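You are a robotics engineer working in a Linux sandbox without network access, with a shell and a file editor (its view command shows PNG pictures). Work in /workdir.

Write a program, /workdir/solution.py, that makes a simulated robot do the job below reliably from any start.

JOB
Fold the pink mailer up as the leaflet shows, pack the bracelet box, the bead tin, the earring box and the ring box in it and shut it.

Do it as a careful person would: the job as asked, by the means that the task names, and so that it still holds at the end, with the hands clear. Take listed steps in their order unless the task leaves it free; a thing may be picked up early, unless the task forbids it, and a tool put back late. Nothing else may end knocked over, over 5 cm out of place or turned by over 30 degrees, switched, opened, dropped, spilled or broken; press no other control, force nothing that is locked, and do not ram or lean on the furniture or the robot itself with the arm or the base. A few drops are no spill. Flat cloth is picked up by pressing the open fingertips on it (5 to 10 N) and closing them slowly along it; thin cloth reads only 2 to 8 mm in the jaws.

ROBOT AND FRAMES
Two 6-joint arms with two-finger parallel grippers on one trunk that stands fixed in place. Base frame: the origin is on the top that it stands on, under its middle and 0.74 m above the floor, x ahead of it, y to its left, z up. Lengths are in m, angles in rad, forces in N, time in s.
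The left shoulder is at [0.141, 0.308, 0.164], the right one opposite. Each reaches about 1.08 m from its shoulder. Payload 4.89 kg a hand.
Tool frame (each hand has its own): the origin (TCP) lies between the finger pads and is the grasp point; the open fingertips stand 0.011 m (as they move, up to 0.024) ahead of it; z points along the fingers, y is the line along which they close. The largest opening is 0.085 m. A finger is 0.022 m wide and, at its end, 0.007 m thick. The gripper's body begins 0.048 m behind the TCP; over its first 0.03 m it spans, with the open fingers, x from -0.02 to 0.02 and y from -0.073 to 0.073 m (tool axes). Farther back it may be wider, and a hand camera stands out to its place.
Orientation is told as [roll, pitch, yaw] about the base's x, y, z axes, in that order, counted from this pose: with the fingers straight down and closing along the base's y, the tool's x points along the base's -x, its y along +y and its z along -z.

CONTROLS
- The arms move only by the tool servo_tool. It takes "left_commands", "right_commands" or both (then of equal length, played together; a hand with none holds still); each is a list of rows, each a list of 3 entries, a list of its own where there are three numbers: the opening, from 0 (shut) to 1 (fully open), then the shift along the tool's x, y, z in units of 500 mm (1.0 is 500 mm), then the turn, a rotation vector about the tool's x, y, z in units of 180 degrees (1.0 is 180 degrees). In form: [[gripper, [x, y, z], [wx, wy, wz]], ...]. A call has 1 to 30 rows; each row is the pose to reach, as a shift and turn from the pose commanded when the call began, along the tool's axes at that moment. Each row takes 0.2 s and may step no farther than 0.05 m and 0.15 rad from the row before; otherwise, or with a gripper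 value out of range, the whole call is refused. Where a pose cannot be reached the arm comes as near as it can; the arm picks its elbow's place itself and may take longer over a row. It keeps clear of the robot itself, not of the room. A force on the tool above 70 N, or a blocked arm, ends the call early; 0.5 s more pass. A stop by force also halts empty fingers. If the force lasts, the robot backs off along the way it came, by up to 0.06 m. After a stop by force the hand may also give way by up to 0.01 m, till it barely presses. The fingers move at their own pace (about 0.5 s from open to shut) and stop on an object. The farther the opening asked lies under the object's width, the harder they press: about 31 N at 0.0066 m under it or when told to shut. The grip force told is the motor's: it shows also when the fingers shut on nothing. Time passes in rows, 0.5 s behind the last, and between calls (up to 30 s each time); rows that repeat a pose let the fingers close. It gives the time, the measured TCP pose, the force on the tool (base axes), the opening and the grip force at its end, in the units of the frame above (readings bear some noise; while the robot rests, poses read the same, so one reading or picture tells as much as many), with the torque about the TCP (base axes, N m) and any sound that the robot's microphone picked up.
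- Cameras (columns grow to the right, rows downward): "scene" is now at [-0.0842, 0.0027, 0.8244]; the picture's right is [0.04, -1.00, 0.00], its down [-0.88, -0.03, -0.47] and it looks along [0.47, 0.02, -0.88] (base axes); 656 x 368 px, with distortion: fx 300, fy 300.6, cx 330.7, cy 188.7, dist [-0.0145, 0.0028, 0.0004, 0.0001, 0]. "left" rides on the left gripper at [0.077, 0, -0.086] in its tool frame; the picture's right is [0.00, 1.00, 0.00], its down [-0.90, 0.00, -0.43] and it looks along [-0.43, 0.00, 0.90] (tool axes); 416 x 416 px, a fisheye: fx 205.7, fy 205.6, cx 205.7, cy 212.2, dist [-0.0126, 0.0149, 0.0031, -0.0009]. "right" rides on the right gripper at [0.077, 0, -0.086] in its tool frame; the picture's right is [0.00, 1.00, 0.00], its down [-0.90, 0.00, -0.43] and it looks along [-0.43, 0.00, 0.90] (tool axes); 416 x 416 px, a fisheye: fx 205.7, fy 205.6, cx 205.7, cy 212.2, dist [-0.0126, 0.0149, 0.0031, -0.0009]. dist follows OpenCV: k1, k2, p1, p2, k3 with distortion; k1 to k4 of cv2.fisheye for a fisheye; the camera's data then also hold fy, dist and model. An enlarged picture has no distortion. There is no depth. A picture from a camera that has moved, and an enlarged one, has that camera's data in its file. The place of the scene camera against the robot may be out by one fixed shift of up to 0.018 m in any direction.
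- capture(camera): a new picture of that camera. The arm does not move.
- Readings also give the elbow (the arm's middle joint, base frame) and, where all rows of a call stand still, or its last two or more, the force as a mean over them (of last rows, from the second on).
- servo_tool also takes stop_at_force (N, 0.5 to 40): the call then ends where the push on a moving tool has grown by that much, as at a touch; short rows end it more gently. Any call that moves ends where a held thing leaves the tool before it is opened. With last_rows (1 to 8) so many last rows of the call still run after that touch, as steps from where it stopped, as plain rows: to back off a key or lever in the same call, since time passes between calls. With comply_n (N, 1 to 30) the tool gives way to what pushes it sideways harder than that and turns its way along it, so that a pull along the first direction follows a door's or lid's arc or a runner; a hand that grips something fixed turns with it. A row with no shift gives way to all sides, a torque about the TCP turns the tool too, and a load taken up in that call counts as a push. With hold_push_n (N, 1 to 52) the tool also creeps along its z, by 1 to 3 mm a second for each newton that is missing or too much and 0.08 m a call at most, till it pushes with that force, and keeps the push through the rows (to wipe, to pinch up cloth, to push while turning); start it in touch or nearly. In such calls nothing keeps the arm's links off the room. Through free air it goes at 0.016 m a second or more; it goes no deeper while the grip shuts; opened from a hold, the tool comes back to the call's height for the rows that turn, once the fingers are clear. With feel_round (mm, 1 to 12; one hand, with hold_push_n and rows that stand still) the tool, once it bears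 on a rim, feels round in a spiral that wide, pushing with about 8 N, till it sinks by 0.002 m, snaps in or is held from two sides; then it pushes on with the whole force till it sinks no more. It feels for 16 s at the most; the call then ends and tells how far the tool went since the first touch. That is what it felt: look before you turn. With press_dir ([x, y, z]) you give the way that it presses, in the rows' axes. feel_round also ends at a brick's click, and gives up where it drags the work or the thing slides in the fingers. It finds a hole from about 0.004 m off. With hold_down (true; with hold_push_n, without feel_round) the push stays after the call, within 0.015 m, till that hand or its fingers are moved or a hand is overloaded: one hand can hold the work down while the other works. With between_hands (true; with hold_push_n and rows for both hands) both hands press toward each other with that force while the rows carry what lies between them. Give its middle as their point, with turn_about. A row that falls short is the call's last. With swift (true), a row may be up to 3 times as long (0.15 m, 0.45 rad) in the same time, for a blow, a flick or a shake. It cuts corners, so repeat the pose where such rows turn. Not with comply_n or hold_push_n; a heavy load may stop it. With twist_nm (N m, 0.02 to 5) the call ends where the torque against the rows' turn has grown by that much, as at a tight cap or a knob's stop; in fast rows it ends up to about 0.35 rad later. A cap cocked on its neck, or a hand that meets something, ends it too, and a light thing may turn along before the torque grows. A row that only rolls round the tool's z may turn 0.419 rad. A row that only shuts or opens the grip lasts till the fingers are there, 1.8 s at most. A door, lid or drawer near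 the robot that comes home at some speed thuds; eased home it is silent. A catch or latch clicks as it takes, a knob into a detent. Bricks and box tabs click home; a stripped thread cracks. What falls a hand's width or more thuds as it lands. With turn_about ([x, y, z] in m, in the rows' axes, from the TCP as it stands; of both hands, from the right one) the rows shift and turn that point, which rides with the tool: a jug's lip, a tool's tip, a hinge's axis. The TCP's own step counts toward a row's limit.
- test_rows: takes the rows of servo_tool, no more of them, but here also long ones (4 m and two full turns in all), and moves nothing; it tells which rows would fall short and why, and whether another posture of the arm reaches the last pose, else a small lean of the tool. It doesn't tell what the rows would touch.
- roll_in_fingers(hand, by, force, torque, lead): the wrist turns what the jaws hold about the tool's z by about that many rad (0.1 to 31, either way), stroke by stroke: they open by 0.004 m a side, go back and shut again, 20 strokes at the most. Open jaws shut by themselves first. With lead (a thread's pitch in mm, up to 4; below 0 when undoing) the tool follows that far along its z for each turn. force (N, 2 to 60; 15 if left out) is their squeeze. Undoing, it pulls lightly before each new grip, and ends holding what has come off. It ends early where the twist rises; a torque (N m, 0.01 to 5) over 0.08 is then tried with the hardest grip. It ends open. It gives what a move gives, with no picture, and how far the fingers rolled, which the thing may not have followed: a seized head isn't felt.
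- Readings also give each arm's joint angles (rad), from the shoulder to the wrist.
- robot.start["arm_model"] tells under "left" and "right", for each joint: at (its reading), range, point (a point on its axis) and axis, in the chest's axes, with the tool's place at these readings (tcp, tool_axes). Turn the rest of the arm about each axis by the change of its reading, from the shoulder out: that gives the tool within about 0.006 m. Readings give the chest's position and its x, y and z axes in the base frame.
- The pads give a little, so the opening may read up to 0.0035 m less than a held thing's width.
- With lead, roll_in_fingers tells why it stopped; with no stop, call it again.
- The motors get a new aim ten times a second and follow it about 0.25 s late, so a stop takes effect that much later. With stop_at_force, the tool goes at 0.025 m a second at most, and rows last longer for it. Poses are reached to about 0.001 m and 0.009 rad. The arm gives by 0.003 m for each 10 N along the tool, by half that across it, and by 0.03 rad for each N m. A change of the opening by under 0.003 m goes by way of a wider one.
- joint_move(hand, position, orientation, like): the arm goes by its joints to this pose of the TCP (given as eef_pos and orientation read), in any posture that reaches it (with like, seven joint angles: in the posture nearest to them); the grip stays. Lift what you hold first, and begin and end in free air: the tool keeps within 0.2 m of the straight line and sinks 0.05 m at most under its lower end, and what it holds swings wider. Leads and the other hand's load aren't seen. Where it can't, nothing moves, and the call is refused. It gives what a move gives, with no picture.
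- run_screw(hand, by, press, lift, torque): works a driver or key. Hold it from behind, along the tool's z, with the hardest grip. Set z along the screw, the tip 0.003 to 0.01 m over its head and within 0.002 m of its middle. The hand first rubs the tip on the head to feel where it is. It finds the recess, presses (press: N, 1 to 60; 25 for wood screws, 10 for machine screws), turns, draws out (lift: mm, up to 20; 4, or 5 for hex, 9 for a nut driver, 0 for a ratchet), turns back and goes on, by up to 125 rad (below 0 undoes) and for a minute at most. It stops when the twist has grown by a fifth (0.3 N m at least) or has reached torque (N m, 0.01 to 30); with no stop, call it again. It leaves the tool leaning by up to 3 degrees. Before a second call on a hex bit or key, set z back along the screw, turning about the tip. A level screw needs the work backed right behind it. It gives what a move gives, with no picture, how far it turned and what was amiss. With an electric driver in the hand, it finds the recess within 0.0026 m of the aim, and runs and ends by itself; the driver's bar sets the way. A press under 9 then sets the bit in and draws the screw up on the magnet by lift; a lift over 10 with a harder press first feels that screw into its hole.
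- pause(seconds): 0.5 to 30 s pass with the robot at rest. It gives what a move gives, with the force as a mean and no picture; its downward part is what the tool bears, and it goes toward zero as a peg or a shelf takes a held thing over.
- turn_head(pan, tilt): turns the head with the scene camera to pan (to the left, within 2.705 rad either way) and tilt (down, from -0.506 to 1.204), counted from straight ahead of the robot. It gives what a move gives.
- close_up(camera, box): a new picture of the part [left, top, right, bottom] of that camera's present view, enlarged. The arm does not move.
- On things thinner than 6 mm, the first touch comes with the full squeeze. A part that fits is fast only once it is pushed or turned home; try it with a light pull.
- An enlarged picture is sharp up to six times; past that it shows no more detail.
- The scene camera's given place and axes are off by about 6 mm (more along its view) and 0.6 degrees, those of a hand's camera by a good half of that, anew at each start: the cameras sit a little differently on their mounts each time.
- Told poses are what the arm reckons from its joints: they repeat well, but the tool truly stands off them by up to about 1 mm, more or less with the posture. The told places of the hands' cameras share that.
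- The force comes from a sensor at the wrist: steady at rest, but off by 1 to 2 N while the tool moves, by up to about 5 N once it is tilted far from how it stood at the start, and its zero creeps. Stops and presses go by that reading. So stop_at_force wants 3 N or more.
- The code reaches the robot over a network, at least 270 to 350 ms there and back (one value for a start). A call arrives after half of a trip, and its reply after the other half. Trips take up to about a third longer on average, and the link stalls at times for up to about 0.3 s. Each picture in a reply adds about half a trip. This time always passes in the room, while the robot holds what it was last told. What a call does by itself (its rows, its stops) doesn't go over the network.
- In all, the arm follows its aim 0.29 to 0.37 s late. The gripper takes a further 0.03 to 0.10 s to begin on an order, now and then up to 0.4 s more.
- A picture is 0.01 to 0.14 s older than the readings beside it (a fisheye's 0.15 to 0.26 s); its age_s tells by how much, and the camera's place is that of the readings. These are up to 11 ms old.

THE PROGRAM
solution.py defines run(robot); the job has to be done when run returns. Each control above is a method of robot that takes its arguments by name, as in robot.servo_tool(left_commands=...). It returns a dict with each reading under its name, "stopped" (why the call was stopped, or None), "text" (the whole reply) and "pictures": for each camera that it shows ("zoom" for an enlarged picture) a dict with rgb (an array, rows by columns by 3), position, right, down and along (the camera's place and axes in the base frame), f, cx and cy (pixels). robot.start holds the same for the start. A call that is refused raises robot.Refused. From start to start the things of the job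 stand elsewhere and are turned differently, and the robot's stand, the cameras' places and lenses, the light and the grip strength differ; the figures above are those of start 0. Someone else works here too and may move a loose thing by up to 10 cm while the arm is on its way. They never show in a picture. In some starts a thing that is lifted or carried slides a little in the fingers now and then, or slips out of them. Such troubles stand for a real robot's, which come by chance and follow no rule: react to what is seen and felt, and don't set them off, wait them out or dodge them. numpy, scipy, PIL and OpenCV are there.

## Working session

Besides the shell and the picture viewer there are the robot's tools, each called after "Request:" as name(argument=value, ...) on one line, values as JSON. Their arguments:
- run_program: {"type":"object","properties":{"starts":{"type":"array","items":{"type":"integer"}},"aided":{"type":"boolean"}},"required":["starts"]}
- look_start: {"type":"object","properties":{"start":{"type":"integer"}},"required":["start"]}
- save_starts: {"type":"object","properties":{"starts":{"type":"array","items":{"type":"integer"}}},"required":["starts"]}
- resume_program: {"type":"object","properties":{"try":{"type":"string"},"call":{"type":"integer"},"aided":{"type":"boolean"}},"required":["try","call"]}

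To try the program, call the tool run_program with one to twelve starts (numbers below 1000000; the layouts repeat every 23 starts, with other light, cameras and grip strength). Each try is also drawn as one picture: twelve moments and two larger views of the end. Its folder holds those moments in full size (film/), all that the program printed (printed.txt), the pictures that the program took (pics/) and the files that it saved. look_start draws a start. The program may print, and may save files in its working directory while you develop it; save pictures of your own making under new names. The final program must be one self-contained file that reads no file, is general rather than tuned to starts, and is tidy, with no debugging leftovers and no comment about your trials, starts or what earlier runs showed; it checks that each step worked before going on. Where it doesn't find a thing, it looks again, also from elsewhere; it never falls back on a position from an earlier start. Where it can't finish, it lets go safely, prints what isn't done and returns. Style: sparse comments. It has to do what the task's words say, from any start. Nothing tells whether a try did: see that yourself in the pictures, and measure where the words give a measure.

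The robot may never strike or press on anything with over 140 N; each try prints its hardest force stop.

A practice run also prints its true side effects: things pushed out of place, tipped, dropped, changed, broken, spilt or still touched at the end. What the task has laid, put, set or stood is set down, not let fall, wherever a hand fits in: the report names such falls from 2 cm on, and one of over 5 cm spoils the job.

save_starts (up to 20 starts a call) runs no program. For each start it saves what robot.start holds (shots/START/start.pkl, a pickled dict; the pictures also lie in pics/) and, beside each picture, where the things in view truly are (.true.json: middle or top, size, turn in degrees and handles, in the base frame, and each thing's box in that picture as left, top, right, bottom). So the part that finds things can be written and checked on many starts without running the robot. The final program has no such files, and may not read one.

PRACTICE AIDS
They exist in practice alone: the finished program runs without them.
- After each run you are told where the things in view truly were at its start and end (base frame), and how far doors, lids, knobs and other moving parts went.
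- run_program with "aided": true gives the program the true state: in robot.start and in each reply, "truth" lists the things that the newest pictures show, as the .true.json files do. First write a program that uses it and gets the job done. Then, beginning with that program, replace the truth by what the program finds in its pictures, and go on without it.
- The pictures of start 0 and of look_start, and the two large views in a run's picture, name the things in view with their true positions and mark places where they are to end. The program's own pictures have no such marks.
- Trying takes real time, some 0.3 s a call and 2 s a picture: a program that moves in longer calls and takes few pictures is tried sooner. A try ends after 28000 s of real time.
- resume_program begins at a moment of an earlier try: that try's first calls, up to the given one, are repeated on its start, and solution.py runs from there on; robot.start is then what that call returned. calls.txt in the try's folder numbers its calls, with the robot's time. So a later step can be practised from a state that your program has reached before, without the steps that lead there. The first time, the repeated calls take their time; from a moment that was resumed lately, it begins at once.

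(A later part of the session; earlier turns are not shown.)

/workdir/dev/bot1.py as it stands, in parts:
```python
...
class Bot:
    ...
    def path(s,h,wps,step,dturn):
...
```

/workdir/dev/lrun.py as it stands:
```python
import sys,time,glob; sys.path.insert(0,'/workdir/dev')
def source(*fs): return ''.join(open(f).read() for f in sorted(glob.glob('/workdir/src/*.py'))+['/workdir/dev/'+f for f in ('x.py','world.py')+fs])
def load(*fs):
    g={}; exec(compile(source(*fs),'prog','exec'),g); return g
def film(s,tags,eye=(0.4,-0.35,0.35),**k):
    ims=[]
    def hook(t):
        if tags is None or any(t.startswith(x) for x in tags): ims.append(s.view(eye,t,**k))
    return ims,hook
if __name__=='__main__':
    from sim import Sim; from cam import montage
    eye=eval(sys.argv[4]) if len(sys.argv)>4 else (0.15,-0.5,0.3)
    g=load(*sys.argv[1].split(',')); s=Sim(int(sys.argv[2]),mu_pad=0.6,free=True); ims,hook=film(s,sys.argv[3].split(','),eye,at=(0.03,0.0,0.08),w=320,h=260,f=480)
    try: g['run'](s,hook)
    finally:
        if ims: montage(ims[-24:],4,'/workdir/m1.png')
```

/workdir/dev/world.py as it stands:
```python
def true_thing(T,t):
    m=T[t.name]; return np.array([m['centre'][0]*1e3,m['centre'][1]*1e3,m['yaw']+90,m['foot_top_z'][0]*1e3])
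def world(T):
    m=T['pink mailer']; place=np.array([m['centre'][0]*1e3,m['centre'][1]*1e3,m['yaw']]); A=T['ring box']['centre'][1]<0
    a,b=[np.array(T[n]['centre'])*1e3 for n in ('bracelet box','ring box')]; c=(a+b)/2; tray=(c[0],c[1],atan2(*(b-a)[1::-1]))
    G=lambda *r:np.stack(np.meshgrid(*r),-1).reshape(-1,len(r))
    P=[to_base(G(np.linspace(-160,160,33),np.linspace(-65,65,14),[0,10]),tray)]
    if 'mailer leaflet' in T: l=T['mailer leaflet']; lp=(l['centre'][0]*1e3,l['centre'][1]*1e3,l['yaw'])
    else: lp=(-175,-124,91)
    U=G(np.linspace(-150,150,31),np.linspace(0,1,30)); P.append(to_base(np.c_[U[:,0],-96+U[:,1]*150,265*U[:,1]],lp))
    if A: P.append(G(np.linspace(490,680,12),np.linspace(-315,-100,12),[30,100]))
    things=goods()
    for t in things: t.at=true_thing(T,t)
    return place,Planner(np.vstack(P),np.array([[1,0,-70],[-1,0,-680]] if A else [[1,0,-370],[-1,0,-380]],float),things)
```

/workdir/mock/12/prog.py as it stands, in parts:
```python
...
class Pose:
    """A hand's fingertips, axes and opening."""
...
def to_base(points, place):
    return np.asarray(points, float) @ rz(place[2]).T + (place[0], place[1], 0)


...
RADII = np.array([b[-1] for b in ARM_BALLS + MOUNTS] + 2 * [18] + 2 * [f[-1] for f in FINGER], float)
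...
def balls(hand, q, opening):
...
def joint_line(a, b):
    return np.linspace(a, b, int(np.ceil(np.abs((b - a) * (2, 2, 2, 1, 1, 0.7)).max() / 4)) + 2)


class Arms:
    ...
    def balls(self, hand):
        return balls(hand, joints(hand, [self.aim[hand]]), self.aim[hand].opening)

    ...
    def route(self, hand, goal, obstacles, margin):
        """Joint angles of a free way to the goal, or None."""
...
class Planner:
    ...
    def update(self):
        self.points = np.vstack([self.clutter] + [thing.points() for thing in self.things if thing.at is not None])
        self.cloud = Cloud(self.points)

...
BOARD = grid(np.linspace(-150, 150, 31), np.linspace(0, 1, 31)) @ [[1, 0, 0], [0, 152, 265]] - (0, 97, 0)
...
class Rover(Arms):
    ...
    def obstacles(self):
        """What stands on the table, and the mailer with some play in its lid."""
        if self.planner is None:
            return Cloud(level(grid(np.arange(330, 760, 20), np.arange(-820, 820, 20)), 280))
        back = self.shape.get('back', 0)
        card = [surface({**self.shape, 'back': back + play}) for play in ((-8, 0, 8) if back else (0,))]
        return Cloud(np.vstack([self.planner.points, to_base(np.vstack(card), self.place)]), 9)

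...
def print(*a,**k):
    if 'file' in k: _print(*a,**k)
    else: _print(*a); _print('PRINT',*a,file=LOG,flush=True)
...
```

```bash
cd /workdir; ls runs/047_start167 | head; sed -n 158,164p runs/047_start167/calls.txt | cut -c1-300; cat dev/mock.py | head -120; sed -n 150,276p src/a_geometry.py
```

```text
calls.txt
film
film.png
log.txt
pics
printed.txt
records.pkl
solution.py
158 383.1 s servo_tool
159 383.4 s capture
160 392.1 s servo_tool
161 397.5 s servo_tool
162 401.9 s servo_tool
163 402.2 s capture
164 404.3 s servo_tool
"""kinematic mock with synthetic pictures: dev/py dev/mock.py script.py layouts..."""
import sys,os,json,pickle,time,resource; sys.path.insert(0,'/workdir/dev')
from lrun import source
from PIL import Image
fs=[f for f in sys.argv[1].split(',') if f and f!='-']
def one(layout):
    d='/workdir/mock/%d'%layout; os.makedirs(d+'/pics',exist_ok=True); os.chdir(d)
    if os.path.exists('records.pkl'): os.remove('records.pkl')
    g={}; src=source(*fs,'mockbot.py'); open('prog.py','w').write(src); exec(compile(src,d+'/prog.py','exec'),g)
    t=time.time(); r=g['MockRobot'](layout); g['run'](r)
    print(layout,'clock %.0f'%r.clock,'pictures',r.pictures,'calls',r.n,'real %.0f'%(time.time()-t),'MB',resource.getrusage(resource.RUSAGE_SELF).ru_maxrss//1000,flush=True)
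for l in sys.argv[2:]: one(int(l))
        n = int(np.ceil(max(way / step, angle / turn, abs(b.opening - a.opening) / min(30, 1.5 * step), 0.5) - 1e-6))
        out += [a.toward(b, i / n) for i in range(1, n + 1)]
    return out


# The arms. The left one mirrors the right.

ARM_BASE = np.array([60., -420., 164.])
TOOL_ZERO = np.array([[-1., 0, 0], [0, 0, 1], [0, 1, 0]])
JOINT_MIN = np.array([-170, -95, 2, -66, 15, -175])
JOINT_MAX = np.array([170, 112, 164, 273, 165, 175])


def links(hand, q):
    """Points along the arm and the axes of its links, for rows of joint angles."""
    R1 = rz(q[:, 0])
    upper, lower = (R1 @ ry(q[:, 1]))[..., 2], (R1 @ ry(q[:, 1] + q[:, 2]))[..., 2]
    R4 = R1 @ ry(q[:, 1] + q[:, 2] - q[:, 3])
    R = R4 @ rx(-q[:, 4]) @ ry(q[:, 5]) @ TOOL_ZERO
    side, cross = R1[..., 1], R4[..., 0]
    shoulder = ARM_BASE + 138 * side
    elbow = ARM_BASE + 7 * side + 425 * upper
    forearm = elbow + 392 * lower
    wrist = forearm + 127 * side + 100 * cross
    parts = [shoulder, elbow, forearm, wrist, side, upper, lower, cross]
    if hand == 'left':
        return [p * FLIP_Y for p in parts] + [FLIP_Y[:, None] * R * FLIP_Y]
    return parts + [R]


def forward(hand, q, opening):
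    parts = links(hand, q)
    return [Pose(wrist + (242 + tip_ahead(w)) * R[:, 2], R, w)
            for wrist, R, w in zip(parts[3], parts[-1], np.broadcast_to(opening, len(q)))]


def inverse(hand, tcp, R):
    """Rows of joint angles with the elbow up; nan where a pose is out of reach."""
    if hand == 'left':
        tcp, R = tcp * FLIP_Y, FLIP_Y[:, None] * R * FLIP_Y
    w = tcp - 242 * R[..., 2] - ARM_BASE
    with np.errstate(invalid='ignore'):
        out = np.sqrt(w[:, 0] ** 2 + w[:, 1] ** 2 - 134 ** 2)
        q1 = wrap(atan2(w[:, 1], w[:, 0]) - atan2(134, out))
        R = rz(-q1) @ R
        q5 = np.degrees(np.arccos(np.clip(R[:, 1, 2], -1, 1)))
        pitch = atan2(-R[:, 0, 2], -R[:, 2, 2])
        a, b = out - 100 * cos(pitch), w[:, 2] + 100 * sin(pitch)
        q3 = np.degrees(np.arccos((a * a + b * b - 425 ** 2 - 392 ** 2) / (2 * 425 * 392)))
    q2 = atan2(a, b) - atan2(392 * sin(q3), 425 + 392 * cos(q3))
    E = rx(q5) @ ry(-pitch) @ R @ TOOL_ZERO.T
    return np.stack([q1, q2, q3, q2 + q3 - pitch, q5, atan2(E[:, 0, 2], E[:, 0, 0])], -1)


def joints(hand, poses):
    return inverse(hand, np.array([p.tcp for p in poses]), np.array([p.R for p in poses]))


# Balls that fill an arm: (place along the link, radius).
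SHOULDER = [(-60, 62), (-20, 62), (20, 62)]
UPPER_ARM = [(s, 52) for s in range(70, 400, 50)]
ELBOW = [(20, 57), (80, 57), (140, 57)]
FOREARM = [(s, 41) for s in range(60, 380, 40)]
WRIST_1 = [(s, 42) for s in (-20, 15, 50, 85, 120)]
WRIST_2 = [(-122, 42), (-78, 42), (-38, 42)]
BARREL = [(s, 41) for s in (-20, 10, 45, 80, 110, 135)]
MOUNTS = [((-38, 0, -96), 22), ((80, 0, -96), 22), ((52, 0, -110), 12), ((0, 20, -65), 22), ((0, -20, -65), 22)]
FINGER = [(4, 8, 11), (5, 24, 12), (16, 46, 17)]
ARM_BALLS = SHOULDER + UPPER_ARM + ELBOW + FOREARM + WRIST_1 + WRIST_2 + BARREL
RADII = np.array([b[-1] for b in ARM_BALLS + MOUNTS] + 2 * [18] + 2 * [f[-1] for f in FINGER], float)
INBOARD = len(SHOULDER + UPPER_ARM)
OUTBOARD = len(SHOULDER + UPPER_ARM + ELBOW + FOREARM + WRIST_1)
LINKS = len(ARM_BALLS) - len(BARREL)
GRIPPER = len(ARM_BALLS) - 3
FINGERS = len(RADII) - 2 * len(FINGER)


def balls(hand, q, opening):
    shoulder, elbow, forearm, wrist, side, upper, lower, cross, R = links(hand, q)
    w = np.broadcast_to(opening, len(q))[:, None]
    along, across = R[..., 2], R[..., 1]
    tcp = wrist + 242 * along
    out = [start + s * way for group, start, way in (
        (SHOULDER, shoulder, side), (UPPER_ARM, shoulder, upper), (ELBOW, elbow, side), (FOREARM, elbow, lower),
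        (WRIST_1, forearm, side), (WRIST_2, wrist, cross), (BARREL, wrist, along)) for s, _ in group]
    out += [tcp + R @ np.array(p, float) for p, _ in MOUNTS]
    out += [tcp + s * (45 + 0.15 * w) * across - 55 * along for s in (1, -1)]
    out += [tcp + s * (w / 2 + y) * across + (tip_ahead(w) - z) * along for s in (1, -1) for y, z, _ in FINGER]
    return np.stack(out, 1)


def gaps(a, radii_a, b, radii_b):
    """For each row, the least gap between two sets of balls."""
    a, b = np.float32(a), np.float32(b)
    square = (a * a).sum(-1)[..., :, None] + (b * b).sum(-1)[..., None, :] - 2 * a @ np.swapaxes(b, -1, -2)
    return (np.sqrt(np.abs(square)) - np.float32(radii_a[:, None] + radii_b)).min((-1, -2))


class Cloud:
    """Points to keep clear of. A grid tells which of them is the nearest."""

    def __init__(self, points, cell=12):
        self.points, self.cell, self.low = points, cell, points.min(0) - 90
        owner = np.full(np.int_((points.max(0) + 90 - self.low) / cell), -1, np.int32)
        owner[tuple(np.int_((points - self.low) / cell).T)] = np.arange(len(points))
        self.nearest = owner[tuple(ndimage.distance_transform_edt(owner < 0, return_distances=False, return_indices=True))]

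    def room(self, B, radii=RADII):
        """For each row of balls, the least gap to the points."""
        cells = np.nan_to_num((B - self.low) / self.cell).astype(int)
        away = B - self.points[self.nearest.ravel()[np.ravel_multi_index(np.moveaxis(cells, -1, 0), self.nearest.shape, 'clip')]]
        return (np.sqrt(np.einsum('...i,...i', away, away)) - radii).min(-1)


def grid(*ranges):
    return np.stack(np.meshgrid(*ranges, indexing='ij'), -1).reshape(-1, len(ranges))


POST = [(line((0, 0, 10), (0, 0, 40), 15), 47), (line((-50, 0, 80), (50, 0, 80), 20), 28),
        (line((20, 0, 100), (-130, 0, 800), 25), 26), (line((-100, 0, 820), (-84, 0, 824), 20), 55)]
POST_BALLS = np.vstack([p for p, _ in POST])
POST_RADII = np.concatenate([np.full(len(p), r, float) for p, r in POST])
ROUND = (rz(np.arange(120) * 137.5) @ ry(np.degrees(np.arccos(np.linspace(-1, 1, 120)))))[..., 2]
POST_SKIN = Cloud((POST_BALLS[:, None] + POST_RADII[:, None, None] * ROUND).reshape(-1, 3), 6)
PEDESTAL = {hand: line((60, y, 20), (60, y, 184), 45) for hand, y in zip(HANDS, (420, -420))}
PEDESTAL_RADII = np.array([75., 62, 62, 62, 62])
WORKSPACE = np.array([[-400, -820], [750, 820]])
```

```bash
cd /workdir; grep -n "BOARD" src/*.py | head; cat > /tmp/r167.py <<'E'
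import sys,pickle; sys.path.insert(0,'/workdir/dev')
from lrun import source
g={}; exec(source(),g); globals().update(g)
f=open('runs/047_start167/records.pkl','rb'); V={}
try:
    while 1:
        k,d=pickle.load(f)
        if k=='view': V[d['n']]=d
except EOFError: pass
for n in (149,151,157,159,163):
    d=V[n]; print(n,d['camera'],'leaflet' , d['truth']['mailer leaflet']['centre'],'mailer leaflet' in d['seen'], d['truth']['mailer leaflet'].get('size'))
board=to_base(BOARD,np.array([477,163,272.]))
for h,a,b in (('left',151,157),('right',151,157),('left',157,159),('left',159,163),('right',159,163)):
    r=Rover.__new__(Rover); r.aim={k:Pose(*v) for k,v in V[a]['aim'].items()}; r.load=None; r.random=np.random.default_rng(0)
    if h=='right': r.aim['left']=Pose(*V[b]['aim']['left'])
    r.place=V[a]['place']; r.shape=V[a]['shape']
    class P: points=V[a]['clutter'].astype(float)
    r.planner=P
    way=r.route(h,Pose(*V[b]['aim'][h]),r.obstacles(),0)
    q=np.vstack([joint_line(x,y) for x,y in zip(way,way[1:])]); B=balls(h,q,30)
    gp=np.linalg.norm(B[:,:,None]-board,axis=-1)-RADII[:,None]
    i=np.unravel_index(gp.argmin(),gp.shape); print(h,a,b,len(way),'gap',gp.min().round(),i,B[i[0],i[1]].round(),board[i[2]].round(),'low',(B[...,2]-RADII).min().round())
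E
dev/py /tmp/r167.py
```

```text
src/a_geometry.py:220:INBOARD = len(SHOULDER + UPPER_ARM)
src/a_geometry.py:221:OUTBOARD = len(SHOULDER + UPPER_ARM + ELBOW + FOREARM + WRIST_1)
src/c_motion.py:13:    outer, radii = B[:, OUTBOARD - 5:], RADII[OUTBOARD - 5:]
src/c_motion.py:17:        strict(gaps(outer, radii, B[:, :INBOARD], RADII[:INBOARD]) - 32),
src/e_plan.py:73:        room = np.fmin(own_room(hand, q, B), self.cloud.room(B[:, INBOARD:], BERTHS[INBOARD:]))
src/e_plan.py:94:                fetch = min(own_room(hand, q, B).min(), others.room(B[0, OUTBOARD:], RADII[OUTBOARD:]) + 12,
src/e_plan.py:95:                            self.cloud.room(B[:, INBOARD:LINKS], BERTHS[INBOARD:LINKS]).min())
src/f_vision.py:288:BOARD = grid(np.linspace(-150, 150, 31), np.linspace(0, 1, 31)) @ [[1, 0, 0], [0, 152, 265]] - (0, 97, 0)
src/f_vision.py:289:LEAFLET = [dense(BOARD[[0, 30, -1, -31]]), dense(level(rectangle(-150, 150, -97, 96), 0))]
src/f_vision.py:304:    marks = [(0.5 * paper + drawings * paper - 2. * view.mat, BOARD[BOARD[:, 2] < 200][::5]),
149 scene leaflet [0.477, 0.163, 0.133] False [0.3, 0.193, 0.265]
151 right leaflet [0.477, 0.163, 0.133] False [0.3, 0.193, 0.265]
157 scene leaflet [0.477, 0.163, 0.133] False [0.3, 0.193, 0.265]
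159 left leaflet [0.477, 0.163, 0.133] False [0.3, 0.193, 0.265]
163 right leaflet [0.516, 0.164, 0.133] False [0.3, 0.193, 0.265]
left 151 157 4 gap 144.0 (np.int64(38), np.int64(45), np.int64(19)) [337. 330. 244.] [471. 313. 168.] low 96.0
right 151 157 2 gap 89.0 (np.int64(10), np.int64(45), np.int64(941)) [373. -50. 138.] [441.  12.  97.] low 77.0
left 157 159 2 gap 135.0 (np.int64(38), np.int64(45), np.int64(21)) [357. 326. 261.] [481. 313. 186.] low 102.0
left 159 163 2 gap 178.0 (np.int64(0), np.int64(35), np.int64(242)) [332. 239. 323.] [504. 244. 221.] low 102.0
right 159 163 2 gap 33.0 (np.int64(69), np.int64(41), np.int64(958)) [487.  -6. 272.] [527.  15. 247.] low 89.0
```

```bash
cd /workdir; for s in 174 180; do grep -n -B9 -A12 "PRINT Trying again: the .* hand missed" runs/047_start$s/log.txt | cut -c1-200; echo; done; grep -n -B12 -A28 "PRINT Trying again: the ring box slipped" runs/047_start170/log.txt | cut -c1-200; grep -n "spot" runs/047_start170/log.txt | head -8 | cut -c1-150
```

```text
350-CHOOSE 390 t879/3033/66 earring box room 25 ('left', 0)
351-  392 t889/3045/67 travel [-0 0 1 1]  | r[ 605.2 -352.5  359.9] F[-0.1 -0.1  0.6] w64
352-  393 t896/3052/67 travel [-0 0 1 1]  | l[453.9  72.3 115.6] F[ 0.   0.3 -0.1] w70
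353-  spot left 394 earring box [ 170.5 -274.3    1.2    5.7] error [-2.5 -0.3  0.2 -0.3]
354-    TRUTH moved earring box [ 173. -274.   17.] -> [ 217. -290.   17.] -90.0 0
355-  395 t898/3063/68 pack [-0 0 1 1]  | l[455.   71.   36.3] F[-0.2  0.1 -0.3] w70
356-    TRUTH moved earring box [ 217. -290.   17.] -> [ 241. -298.   17.] -91.0 0
357-  396 t900/3066/68 pack [-0 0 1 1]  | l[455.   70.8  14. ] F[-0.1  0.3 -0.3] w70
358-  397 t901/3067/68 grip [-0 0 1 1]  | l[454.7  70.6  14.3] F[-0.6  0.3 -0.6] w45
359:PRINT Trying again: the left hand missed the earring box
360-  398 t904/3070/68 back_off [-0 0 1 1]  | l[454.9  70.7  93.8] F[-0.   0.4 -0.8] w45
361-LOCATE 399 t904/3079/68 place [232.9 181.6 253.8] error [-0.7  1.   0.2] views [('s', 399)] met [343.] missed [0.] doubt [0.6 0.4 0.6] | wrong  | true rw=91 rbe=90 ro=90 rfe=90 ri=88 rt=92
362-  401 t914/3090/68 travel [-1 1 1 0]  | l[-459.7 -212.8  361.6] F[-0.   0.7  0. ] w45
363-  403 t923/3100/68 travel [-1 1 1 0]  | r[851.7 166.5 360.5] F[-0.4 -0.   0.6] w64
364-  spot scene 404 earring box [ 240.5 -299.2    0.1    5.8] error [-0.5 -1.2  1.1 -0.2]
365-CHOOSE 404 t923/3112/69 earring box room 25 ('right', 32)
366-  405 t926/3115/69 travel [-1 1 1 0]  | l[-406.6 -398.2  360. ] F[-0.2  0.4 -0.1] w45
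367-  406 t929/3119/69 travel [-1 1 1 0]  | r[459.7 141.7 115.2] F[-0.8 -0.   0. ] w70
368-  spot right 407 earring box [ 241.2 -300.7   -0.3    5.5] error [ 0.2 -2.7  0.7 -0.5]
369-  408 t931/3133/69 pack [-1 1 1 0]  | r[460.6 142.4  35.9] F[-1.1 -0.8  0.2] w70
370-  409 t933/3135/69 pack [-1 1 1 0]  | r[460.7 142.8  13.4] F[-0.9 -0.6 -0.4] w70
371-  410 t936/3138/69 grip [-1 1 1 0]  | r[460.2 142.2  14.6] F[-0.8 -0.8 -0.6] w51

292-LOCATE 333 t740/2755/70 place [ 284.9 -158.   -88.1] error [0.  0.1 0.1] views [('s', 332), ('r', 333)] met [582. 414.] missed [1. 7.] doubt [0.3 0.3 0.3] | wrong  | true f=90 lfe=90 lo=90 b=88 lb
293-CHOOSE 333 t740/2756/70 bead tin room 25 ('right', 8)
294-  334 t747/2764/71 travel [0 0 1 0]  | l[-358.4 -446.9  361.5] F[ 0.4  0.3 -0.8] w50
295-  335 t751/2768/71 travel [0 0 1 0]  | r[-468.1  -53.8  113.8] F[-0.2 -0.1 -0.2] w74
296-  spot right 336 bead tin [213.8 311.1   0.    5.4] error [-0.2  1.1  0.  -0.6]
297-    TRUTH moved bead tin [214. 310.  17.] -> [204. 380.  17.] -7.0 0
298-  337 t753/2780/71 pack [0 0 1 0]  | r[-471.3  -55.9   39.8] F[-0.4  0.   0. ] w74
299-  338 t755/2782/71 pack [0 0 1 0]  | r[-471.   -55.7   17.6] F[-0.3 -0.1 -0.2] w74
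300-  339 t757/2784/71 grip [0 0 1 0]  | r[-470.8  -56.    17.8] F[-0.4 -0.1 -0.6] w49
301:PRINT Trying again: the right hand missed the bead tin
302-  340 t759/2786/71 back_off [0 0 1 0]  | r[-460.4  -56.2   97.1] F[-0.5  0.  -0.8] w49
303-LOCATE 341 t759/2794/71 place [ 283.8 -158.   -88.3] error [0.  1.2 0.3] views [('s', 341)] met [354.] missed [0.] doubt [0.5 0.4 0.5] | wrong  | true lfe=90 lo=90 lbe=90 lt=89 li=90 lw=91
304-  343 t768/2804/71 travel [0 1 1 0]  | r[ 520.9 -149.   357.7] F[-0.2  0.8 -0.3] w49
305-  345 t776/2813/71 travel [0 1 1 0]  | l[-843.7 -102.8  359.9] F[ 0.5  0.6 -0.6] w50
306-  spot scene 346 bead tin [208.6 379.1   0.    5.9] error [ 4.6 -0.9  0.  -0.1]
307-CHOOSE 346 t776/2824/72 bead tin room 25 ('right', 20)
308-  347 t779/2828/72 travel [0 1 1 0]  | l[-791.  -423.   359.3] F[-0.1  1.  -0.2] w50
309-  349 t790/2841/72 travel [0 1 1 0]  | r[-539.   -59.8  113.9] F[ 0.6  0.9 -0.5] w74
310-  spot right 350 bead tin [202.7 380.5   0.    5.6] error [-1.3  0.5  0.  -0.4]
311-  351 t792/2854/72 pack [0 1 1 0]  | r[-540.   -65.4   38.4] F[ 0.6  0.5 -0.1] w74
312-  352 t794/2856/72 pack [0 1 1 0]  | r[-540.3  -65.4   16.5] F[ 0.4  0.5 -0.4] w74
313-  353 t796/2860/72 grip [0 1 1 0]  | r[-540.   -65.6   17.2] F[ 0.5  0.3 -1.3] w56

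409-  440 t1020/3335/112 travel [0 1 1 -0]  | l[399.1 169.1 115.3] F[-0.   0.6 -0.2] w60
410-  spot left 441 ring box [ 362.4 -411.4   39.1    5.9] error [ 0.4 -1.4  0.1 -0.1]
411-  442 t1022/3345/112 pack [0 1 1 -0]  | l[401.  169.4  34.1] F[0.2 0.9 0.1] w60
412-  443 t1024/3346/112 pack [0 1 1 -0]  | l[401.2 169.7  13.2] F[0.3 0.2 0.1] w60
413-  444 t1026/3349/112 grip [0 1 1 -0]  | l[401.1 169.3  13.8] F[ 0.1  0.4 -0.9] w41
414-    TRUTH moved ring box [ 362. -410.   17.] -> [ 363. -411.  122.] 39.0 0
415-  445 t1028/3351/112 pack [0 1 1 -0]  | l[401.1 169.4 115.6] F[ 0.2  0.9 -0.7] w41
416-    TRUTH moved ring box [ 363. -411.  122.] -> [337. -83.  11.] 173.0 180
417-  447 t1034/3359/113 travel [0 1 1 -0]  | l[ 37.2   4.3 116.1] F[ 0.4  0.9 -0.3] w35 r[400.1 346.6 360.3] F[-0.8  0.9 -0.5] w40
418-    > heard: thud
419-    > stopped in row 17 (left hand): the held thing left the tool; the commanded pose is now the measured one
420-  447 t1034/3359/113 travel [0 1 1 -0]  | l[ 37.2   4.3 116.1] F[ 0.4  0.9 -0.3] w35 r[400.1 346.6 360.3] F[-0.8  0.9 -0.5] w40
421:PRINT Trying again: the ring box slipped from the fingers
422-LOCATE 449 t1034/3370/113 place [214.4  -3.3 -93.1] error [-0.3  0.5  0.1] views [('s', 448), ('l', 449)] met [236. 402.] missed [0. 0.] doubt [0.3 0.3 0.3] | wrong  | true l=-32 b=89 rw=92 rbe=90
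423-  450 t1042/3377/113 travel [-0 1 1 0]  | l[-681.   -97.5  359.8] F[0.7 1.  0.1] w35
424-  451 t1045/3381/113 travel [-0 1 1 0]  | r[681.8 -21.5 360.1] F[-0.4  0.8 -0.6] w40
425-  spot scene 452 ring box None error [999. 999.   9. 999.]
426-VISION BAD thing
427-  453 t1049/3388/113 travel [-0 1 1 0]  | r[461.2 159.6 154.3] F[ 0.1  0.7 -0.3] w40
428-  spot right 454 ring box [ 333.9 -105.4   -5.6    0. ] error [ -3.1 -22.4   1.4   0. ]
429-VISION BAD thing
430-CHOOSE 454 t1049/3394/114 ring box room 0 ('left', 20)
431-CARRY 454 t1049/3402/121 left 8 3 [214.4  -3.3 -93.1] -> [194.4 -43.3 -83.1] gaps post/pedestal [ 76.7 197.9]
432-  455 t1060/3410/121 travel [-0 1 1 0]  | r[ 691.9 -213.2  359.6] F[-0.2  0.6 -0.4] w40
433-  457 t1068/3417/121 travel [-0 1 1 0]  | l[ 71.3 -58.   94.5] F[1.1 0.8 0. ] w35
434-CONFIRM 458 t1068/3425/121 place [214.4  -3.4 -93.2] error [-0.4  0.6  0.2] views [('s', 448), ('l', 449), ('l', 458)] met [236. 402. 317.] missed [ 0.  0. 18.] doubt [0.3 0.3 0.3] | wrong  | true
435-  459 t1070/3427/121 take_wall [-0 1 1 0]  | l[ 44.3 -56.6  28.9] F[1.3 1.5 0. ] w35
436-  460 t1073/3431/121 grip [-0 -0 1 0]  | l[ 44.8 -55.5  29.2] F[ 0.9  0.8 -0.5] w2
437-    TRUTH moved bracelet box [215.  39.  12.] -> [188.  -1.  12.] -172.0 0
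438-    TRUTH moved bead tin [212. -33.  20.] -> [197. -73.  13.] -44.0 0
439-    TRUTH moved earring box [214.  30.  34.] -> [188. -10.  33.] -83.0 0
440-  461 t1075/3436/121 carry [41 -18 1 10]  | l[ 94.  -65.1  29.3] F[ 0.2  0.6 -0.1] w2
441-  462 t1076/3439/121 let_go [-0 -0 1 0]  | l[ 44.3 -55.8  28.8] F[1.5 0.7 0. ] w30
442-  463 t1078/3440/121 let_go [-0 -0 1 0]  | l[ 69.9 -56.2  94.2] F[ 1.1  1.1 -0.7] w30
443-LOCATE 465 t1078/3450/122 place [194.3 -42.4 -83.4] error [ 0.6 -0.4  0.4] views [('s', 464), ('l', 465)] met [295. 331.] missed [ 4. 12.] doubt [0.5 0.4 0.4] | wrong  | true l=-31 b=89 rw=92 rbe=
444-CHOOSE 465 t1078/3450/122 ring box room 19 ('right', 32)
445-  466 t1084/3454/122 travel [1 -0 1 0]  | l[-212.1  345.9  361.4] F[ 1.2  0.1 -1. ] w30
446-  469 t1097/3464/122 travel [1 -0 1 0]  | r[ 78.4 132.  115.8] F[-1.3 -0.2  0.1] w60
447-  spot right 470 ring box [336.1 -84.   -7.4  -0.3] error [-0.9 -1.  -0.4 -0.3]
448-PRINT Trying again: the ring box has moved
449-LOCATE 472 t1097/3480/122 place [194.1 -42.1 -82.9] error [ 0.9 -0.2 -0.1] views [('s', 471), ('r', 472)] met [553. 203.] missed [ 0. 37.] doubt [0.4 0.4 0.3] | wrong  | true l=-31 b=89 rw=92 rbe=
17:  spot scene 20 bracelet box [ 201.4 -237.1  131.     6.2] error [ 2.4  0.9 -0.   0.2]
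18:  spot scene 20 bead tin [ 254.8 -293.1    0.     5.9] error [ 2.8  0.9  0.  -0.1]
19:  spot scene 20 earring box [ 309.6 -351.6   47.5    5.9] error [ 2.6  0.4  0.5 -0.1]
20:  spot scene 20 ring box None error [999. 999.   9. 999.]
23:  spot right 22 ring box [ 362.5 -409.9   40.     6.1] error [0.5 0.1 1.  0.1]
353:  spot left 394 bracelet box [ 200.2 -239.   131.2    6.2] error [ 1.2 -1.   0.2  0.2]
371:  spot left 409 bead tin [ 252.6 -294.1    0.     5.5] error [ 0.6 -0.1  0.  -0.5]
391:  spot left 426 earring box [ 305.7 -351.5   46.7    5.6] error [-1.3  0.5 -0.3 -0.4]
```

```bash
cd /workdir; grep -H "TRUTH moved \(mailer leaflet\|order tray\|.*shirt\)" runs/04[1-7]_start*/log.txt | cut -c1-150; cat src/f_vision.py
```

```text
runs/042_start36/log.txt:    TRUTH moved purple beaded t-shirt [ 584. -201.   34.] -> [ 608. -210.   33.] None None
runs/042_start43/log.txt:    TRUTH moved order tray [ 233. -281.    6.] -> [ 231. -289.    6.] -2.0 0
runs/042_start44/log.txt:    TRUTH moved mailer leaflet [456. 127. 133.] -> [470. 119. 133.] -94.0 0
runs/042_start55/log.txt:    TRUTH moved mailer leaflet [482. 166. 133.] -> [512. 169. 133.] -96.0 0
runs/042_start55/log.txt:    TRUTH moved mailer leaflet [512. 169. 133.] -> [540. 176. 133.] -96.0 0
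runs/044_start123/log.txt:    TRUTH moved order tray [227. 244.   7.] -> [219. 243.   6.] -19.0 0
runs/044_start134/log.txt:    TRUTH moved order tray [214. 265.   6.] -> [216. 256.   6.] 1.0 0
runs/047_start167/log.txt:    TRUTH moved mailer leaflet [477. 163. 133.] -> [516. 164. 133.] -87.0 0
runs/047_start169/log.txt:    TRUTH moved order tray [227. 244.   7.] -> [197. 243.   6.] -26.0 0
runs/047_start174/log.txt:    TRUTH moved order tray [ 208. -276.    6.] -> [ 217. -276.    6.] -92.0 0
runs/047_start182/log.txt:    TRUTH moved order tray [ 271. -301.    6.] -> [ 281. -300.    6.] 86.0 0


# Seeing. Shapes are found by their colour, then their outlines are fitted to that colour's edges.

HUES = {'bracelet box': (108, 48, 0.1), 'bead tin': (46, 22, 0.33), 'earring box': (216, 40, 0.18), 'ring box': (358, 30, 0.29)}
MAT_COLOUR = np.float32([0.88, 1, 0.95])
ROUND_THE_STAND = level(grid(np.arange(-40, 340, 8), np.arange(-450, 450, 8)), 0)


class Camera:
    """What is learnt about a camera. mount: a shift and a turn in its own axes that correct its told place."""

    def __init__(self, name, doubt):
        self.name, self.doubt, self.mount, self.gain = name, doubt, np.zeros(6), None


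def remembered(method):
    def recall(self, name):
        if (method, name) not in self.remembered:
            self.remembered[method, name] = method(self, name)
        return self.remembered[method, name]

    return recall


class View:
    """A picture, with the robot's balls and the points of the clutter that may show in it."""

    def __init__(self, camera, picture, robot, radii, clutter):
        self.camera, self.picture = camera, picture
        self.origin = 1000 * np.array(picture['position'])
        self.axes = np.array([picture[axis] for axis in ('right', 'down', 'along')])
        rgb = cv2.GaussianBlur(np.float32(picture['rgb']), (0, 0), 0.8) + 1
        self.size = np.array(rgb.shape[1::-1])
        self.hidden = self.discs(robot, radii) | (cv2.erode(rgb.max(2), np.ones((5, 5))) < 14)
        self.cluttered = self.discs(clutter, np.full(len(clutter), 11))
        self.rgb = self.balanced(rgb)
        self.hue, self.saturation, self.value = cv2.split(cv2.cvtColor(self.rgb, cv2.COLOR_RGB2HSV))
        self.mat = self.tinted(140, 45, 0.05) & (self.saturation < 0.33)
        self.wood = self.tinted(32, 20, 0.22)
        self.remembered = {}

    def balanced(self, rgb):
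        """Takes out the camera's colour cast, which is learnt from the green mat in its first picture."""
        if self.camera.gain is None:
            pixels = self.project(ROUND_THE_STAND)
            u, v = np.rint(pixels[self.at(~self.hidden & (rgb.max(2) < 250), pixels)]).astype(int).T
            if len(u) < 200:
                return rgb
            tints = rgb[v, u] / rgb[v, u, 1:2]
            self.camera.gain = MAT_COLOUR / np.median(tints[np.abs(tints[:, 0] - np.percentile(tints[:, 0], 25)) < 0.05], 0)
        return rgb * (1 + (self.camera.gain - 1) * np.clip((256 - rgb) / 30, 0, 1))

    def project(self, points, mount=None):
        mount = self.camera.mount if mount is None else mount
        seen = ((points - self.origin) @ self.axes.T - mount[:3]) @ cv2.Rodrigues(np.radians(mount[3:]))[0]
        off, k = np.hypot(seen[..., 0], seen[..., 1]) + 1e-9, self.picture.get('dist', (0, 0))
        if self.picture.get('model') == 'fisheye':
            t = np.arctan2(off, seen[..., 2])
            t *= np.polyval([*k[::-1], 1], np.minimum(t * t, 2))
        else:
            t = off / np.maximum(seen[..., 2], 0.1 * off)
            t *= np.polyval([k[1], k[0], 1], np.minimum(t * t, 2))
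        focal = self.picture['f'], self.picture.get('fy', self.picture['f'])
        return seen[..., :2] * (t / off)[..., None] * focal + (self.picture['cx'], self.picture['cy'])

    def pixels_per_mm(self, points):
        return self.picture['f'] / np.linalg.norm(points - self.origin, axis=-1)

    def at(self, image, pixels):
        """The image's values at these pixels, and zero outside it."""
        u, v = np.moveaxis(np.clip(pixels + 1.5, 0, self.size + 1).astype(int), -1, 0)
        return np.pad(image, 1)[v, u]

    def discs(self, points, radii):
        mask = np.zeros(self.size[::-1], np.uint8)
        share = radii / np.linalg.norm(points - self.origin, axis=1)
        along = (points - self.origin) @ self.axes[2] * share / radii
        if self.picture.get('model') != 'fisheye':
            share = share / np.maximum(along, 0.6) ** 1.5
        ahead = (along > 0.1) & (share < 0.7)
        for centre, size in zip(self.project(points[ahead]), 1.15 * self.picture['f'] * share[ahead]):
            cv2.circle(mask, centre.astype(int), int(size) + 2, 1, -1)
        return mask > 0

    def cover(self, outlines):
        mask = np.zeros(self.size[::-1], np.uint8)
        for outline in outlines:
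            cv2.fillPoly(mask, [np.int32(16 * outline)], 1, shift=4)
        return mask > 0

    def tinted(self, hue, width, saturation):
        return (np.abs(wrap(self.hue - hue)) < width) & (self.saturation > saturation)

    @remembered
    def colour(self, name):
        """A score that is high on the thing, the pixels that are surely on it and those that are surely not."""
        red, green, blue = np.moveaxis(self.rgb, -1, 0)
        if name == 'mailer':
            score = (red + blue - 2 * green) / (green + 60)
            plain = (score < 0.03) & (green < 0.9 * self.value.max()) & ~self.hidden
            pink = (score > 0.09) & self.tinted(340, 30, 0.07)
            glaring = (score > -0.015) & (self.value > 0.82 * self.value.max()) & ~self.wood & ~self.cluttered & self.cluttered.any()
            return np.minimum(score, 0.3), (pink | glaring) & ~self.hidden, (self.mat | (self.wood | plain & ~glaring) & ~self.cluttered) & ~self.hidden
        if name == 'tray':
            return (red - green) / (green + 60), self.wood, self.mat
        if name == 'leaflet':
            return (red - green) / (green + 60) + self.value / 600, ~self.mat & ~self.hidden, self.mat
        hue, width, least = HUES[name]
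        score = self.saturation * np.clip(1.5 - 1.5 * np.abs(wrap(self.hue - hue)) / width, 0, 1) / least
        score[self.tinted(340, 14, 0) & (self.saturation < 0.45)] = 0
        return 0.2 * np.minimum(score, 2), (score > 1) & ~self.hidden, (score < 0.8) & ~(self.hidden & (self.value < 90))

    @remembered
    def edges(self, name):
        """Points on the colour's rim and their outward normals."""
        score, inside, outside = self.colour(name)
        slope = [np.int16(cv2.Sobel(1000 * score, cv2.CV_32F, *order)) for order in ((1, 0), (0, 1))]
        v, u = np.nonzero(cv2.Canny(*slope, 100, 160, L2gradient=True))
        points, normals = np.column_stack([u, v]), -np.column_stack([s[v, u] for s in slope]).astype(float)
        normals /= np.linalg.norm(normals, axis=1, keepdims=True)
        keep = self.at(inside, points - 2.5 * normals) & self.at(outside, points + 2.5 * normals)
        return points[keep], normals[keep]

    def silhouette(self, outlines):
        """Which points of the projected outlines lie on their common rim, and the outward normals there."""
        mask, points = self.cover(outlines), np.vstack(outlines)
        normals = np.vstack([np.roll(o, -1, 0) - np.roll(o, 1, 0) for o in outlines])[:, ::-1] * (1, -1)
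        normals /= np.linalg.norm(normals, axis=1, keepdims=True) + 1e-9
        side = self.at(mask, points - 2 * normals) * 1. - self.at(mask, points + 2 * normals)
        rim = np.flatnonzero(side * self.at(np.ones_like(mask), points + 3 * side[:, None] * normals))
        return rim, normals[rim] * side[rim, None]


class Fit:
    """Moves a model, which gives outlines for its parameters, until its rim lies on the colour's edges.
    doubt: how far each parameter may be out. met: for each view, the length of the edges that the model explains.
    missed: that of the others nearby, and a length for what it covers that is not of its colour."""

    def __init__(self, views, name, model, start, doubt, reach, mount=lambda x, view: None):
        start, doubt = np.array(start, float), np.array(doubt, float)
        self.x, self.doubt, free = start.copy(), doubt.copy(), np.flatnonzero(doubt)
        cuts = np.cumsum([len(outline) for outline in model(start)])[:-1]
        for scale in [*np.geomspace(reach, 1.5, 9), 1.5, 1.5]:
            trials = self.x + np.vstack([0 * start, 0.1 * np.eye(len(start))[free]])
            points = [np.vstack(model(x)) for x in trials]
            firmness = np.diag(doubt[free] ** -2)
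            pull = firmness @ (start - self.x)[free]
            self.met, astray, covered = np.zeros((3, len(views)))
            for i, view in enumerate(views):
                pixels = np.array([view.project(p, mount(x, view)) for p, x in zip(points, trials)])
                outlines, zoom = np.split(pixels[0], cuts), view.pixels_per_mm(points[0])
                (rim, normals), (edges, edge_normals) = view.silhouette(outlines), view.edges(name)
                if scale == 1.5:
                    inner = cv2.erode(np.uint8(view.cover(outlines)), np.ones((7, 7))) > 0
                    covered[i] = (inner & view.colour(name)[2]).sum() / zoom.mean() ** 2 / 10
                if not len(rim) or not len(edges):
                    astray[i] = len(edges) / zoom.mean()
                    continue
                lever = (4 + 1.5 * scale) * zoom.mean()
                tree = cKDTree(np.column_stack([pixels[0, rim], lever * normals]))
                apart, k = tree.query(np.column_stack([edges, lever * edge_normals]))
                zoom, normals, pixels = zoom[rim[k]], normals[k], pixels[:, rim[k]]
                miss = ((edges - pixels[0]) * normals).sum(1) / zoom
                slope = ((pixels[1:] - pixels[0]) * normals).sum(-1) / zoom / 0.1
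                blur = np.hypot(scale, 1 / zoom)
                gap = np.hypot(miss, np.maximum(apart / zoom - 4, 0)) / blur
                weight = 1 / (1 + gap ** 2) ** 2 / (30 * zoom) / (0.5 * blur) ** 2
                firmness = firmness + slope * weight @ slope.T
                pull = pull + slope * weight @ miss
                self.met[i] = np.sum((gap < 2) / zoom)
                astray[i] = np.sum((gap >= 2) * (apart < 50 * zoom) / zoom)
            self.x[free] += np.linalg.solve(firmness + np.eye(len(free)) / (4 * scale) ** 2, pull)
        self.doubt[free] = np.sqrt(np.diag(np.linalg.inv(firmness)))
        self.missed, self.merit = astray + covered, np.sum(2 * self.met - covered)
        self.agrees = self.met.sum() > 150 and np.all(self.missed < 0.6 * self.met + 120)


def likely_places(parts, places, count):
    """Some unlike places where points best lie on their images, with the mean there. parts: (view, image, points)."""
    total = np.zeros(len(places))
    for k in range(8):
        for view, image, points in parts:
            batches = np.array_split(places, len(places) // 4000 + 1)
            total += np.concatenate([view.at(image, view.project(spread(points[k::8], b))).mean(1) for b in batches]) / 8 / len(parts)
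        keep = np.argsort(-total)[:max(len(total) // 3, 400)]
        places, total = places[keep], total[keep]
    found = []
    for place, mean in zip(places, total):
        if len(found) < count and all(np.hypot(*(place - p)[:2]) > 45 or abs(wrap(place[2] - p[2])) > 25 for p, _ in found):
            found.append((place, mean))
    return found


def places_in(low, high, step, yaws):
    return grid(np.arange(low[0], high[0], step), np.arange(low[1], high[1], step), yaws)


def prism(outline, height):
    foot, top = level(outline, 0), level(outline, height)
    return [dense(face) for face in [foot, top] + [(foot[i - 1], foot[i], top[i], top[i - 1]) for i in range(len(foot))]]


def rigid(outlines):
    """A model with the parameters x, y, yaw and z."""
    return lambda x: [to_base(outline, x) + x[3] * Z for outline in outlines]


CREASES = list(PANELS)[1:]
PANEL_RIMS = {name: dense(panel[1]) for name, panel in PANELS.items()}


def mailer_model(x):
    """The parameters are the place and the angles of the creases."""
    frames = panel_frames(dict(zip(CREASES, x[3:])))
    return [to_base(points @ frames[name][0][:, :2].T + frames[name][1], x) for name, points in PANEL_RIMS.items()]


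def side_of(name):
    """The side whose lock holds this crease, or 0."""
    return 0 if isinstance(name, str) or name[0] == 'wing' else name[1]


def looseness(shape, worked=()):
    """How far each crease may stand from its angle in the shape."""
    def loose(name):
        if locked(shape, side_of(name)):
            return 0
        if name in ('front', 'back') and (locked(shape, 1) or locked(shape, -1)):
            return 1.5 if locked(shape, 1) and locked(shape, -1) else 4
        if name in worked:
            return 20
        return 7 if shape.get(name, 0) or PANELS[name][0] != 'base' and loose(PANELS[name][0]) else 0

    return [loose(name) for name in CREASES]


def fit_mailer(views, place, shape, reach, worked=()):
    fit = Fit(views, 'mailer', mailer_model, [*place, *[shape.get(name, 0) for name in CREASES]],
              [20, 20, 8, *looseness(shape, worked)], reach)
    fit.place, fit.shape = fit.x[:3], {name: a for name, a in {**shape, **dict(zip(CREASES, fit.x[3:]))}.items() if abs(a) > 3}
    return fit


def search_mailer(view, shape, places):
    _, inside, outside = view.colour('mailer')
    found = likely_places([(view, 0.5 + 0.5 * inside - 2. * outside, surface(shape)[::3])], places, 12)
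    return max((fit_mailer([view], place, shape, 15) for place, _ in found), key=lambda fit: fit.merit)


def inside(points, sides):
    return (points[..., :2] @ sides[:, :2].T - sides[:, 2]).min(-1)


FLOOR = level(grid(np.arange(-500, 800, 10), np.arange(-850, 850, 10)), 0).reshape(130, 170, 3)


def patches(view, mask, least):
    """The points of the table's plane that lie in patches of the mask at least that many cells across."""
    return cv2.morphologyEx(np.uint8(view.at(mask, view.project(FLOOR))), cv2.MORPH_OPEN, np.ones((least, least))) > 0


def find_table(view):
    """The sides of the table, as rows of (nx, ny, offset) with n inward."""
    _, labels, stats, _ = cv2.connectedComponentsWithStats(np.uint8(patches(view, view.mat, 3)))
    if stats[1:, -1].sum() < 1000:
        raise Failed('the table is not in view')
    large = 1 + np.flatnonzero(stats[1:, -1] > 0.1 * stats[1:, -1].max())
    corners = cv2.boxPoints(cv2.minAreaRect(np.float32(FLOOR[np.isin(labels, large)][:, :2])))
    return ConvexHull(corners).equations * (-1, -1, 1) - (0, 0, 14)


def find_on_mat(view, name, outlines, marks, table, earlier):
    """The place of something that stands out from the mat. marks: pairs of an image and the points that belong on it."""
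    places = places_in(FLOOR[0, 0], FLOOR[-1, -1], 20, np.arange(0, 360, 10))
    found = likely_places([(view, *mark) for mark in marks], places[inside(places, table) > 30], 8)
    starts = [place for place, _ in found] + ([] if earlier is None else [earlier])
    for _ in range(2):
        fits = [Fit([view], name, rigid(outlines), [*place, 0], [30, 30, 10, 0], 20) for place in starts]
        best = max(fits, key=lambda fit: fit.merit + 2 * fit.met.sum())
        starts = [(*to_base((0, y, 0), best.x)[:2], best.x[2]) for y in (0, -45, 45, -90, 90)]
    return best.x[:3] if best.met.sum() > 200 else earlier


TRAY_OUTLINE = rectangle(-65, 65, -160, 160)
TRAY = prism(TRAY_OUTLINE, 12)
TRAY_POINTS = np.vstack([level(filled(TRAY_OUTLINE, 10), z) for z in (0, 10)])
BOARD = grid(np.linspace(-150, 150, 31), np.linspace(0, 1, 31)) @ [[1, 0, 0], [0, 152, 265]] - (0, 97, 0)
LEAFLET = [dense(BOARD[[0, 30, -1, -31]]), dense(level(rectangle(-150, 150, -97, 96), 0))]


def find_tray(view, table, earlier):
    strips = cv2.morphologyEx(np.uint8(view.wood), cv2.MORPH_TOPHAT, np.ones((9, 9)))
    marks = [(2 * cv2.GaussianBlur(np.float32(cv2.dilate(strips, np.ones((5, 5)))), (0, 0), 2), dense(level(rectangle(-61, 61, -156, 156), 12), 12)),
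             (view.mat - 0.5 * ~view.hidden, dense(level(rectangle(-95, 95, -190, 190), 0), 16)),
             (0.5 - view.mat - view.wood - 0.5 * view.hidden, level(filled(rectangle(-45, 45, -140, 140), 20), 6))]
    return find_on_mat(view, 'tray', TRAY, marks, table, earlier)


def find_leaflet(view, table, mailer, earlier):
    free = ~view.hidden & ~view.cover([view.project(outline) for outline in mailer])
    drawings = cv2.dilate(np.uint8(view.colour('mailer')[1] & free), np.ones((9, 9))) > 0
    paper = free & ~view.mat & ~view.wood & (view.value > 110)
    marks = [(0.5 * paper + drawings * paper - 2. * view.mat, BOARD[BOARD[:, 2] < 200][::5]),
             (view.mat * 1. - paper, np.vstack([line((-150, -115, 0), (150, -115, 0), 10), BOARD[:12] - 25 * X, BOARD[-31:-19] + 25 * X]))]
    return find_on_mat(view, 'leaflet', LEAFLET, marks, table, earlier)


def find_heaps(view, table):
    """Points on strongly coloured things that are larger than those to pack."""
    cells = patches(view, (view.saturation > 0.4) & ~view.tinted(10, 45, 0) & ~view.hidden, 2) & (inside(FLOOR, table) > 0)
    _, labels, stats, _ = cv2.connectedComponentsWithStats(np.uint8(cells))
    points = FLOOR[ndimage.binary_dilation(cells & (stats[labels, -1] > 70), iterations=2)]
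    return np.vstack([points + z * Z for z in (5, 45, 90)])


def find_thing(view, thing, places, ground):
    """Where the thing lies in the view, or None."""
    colour = view.colour(thing.name)[1] * 1.
    top = dense(0.86 * thing.outline, 4) if thing.round else filled(0.85 * thing.outline, 8)
    marks = [(view, colour, level(top, thing.size[2] + 3)), (view, -colour, level(dense(thing.outline * 1.6, 7), thing.size[2] / 2))]
    yaws = [0] if thing.round else np.arange(0, thing.symmetry, 15)
    model = rigid(prism(thing.outline, thing.size[2]))
    for place, mean in likely_places(marks, np.vstack([level(places, yaw) for yaw in yaws]), 3):
        fit = mean > 0.2 and Fit([view], thing.name, model, [*place, ground(place)], [8, 8, 0 if thing.round else 15, 1], 6)
        if fit and fit.met.sum() > 0.8 * sum(thing.size[:2]):
            return fit.x
    return None
```

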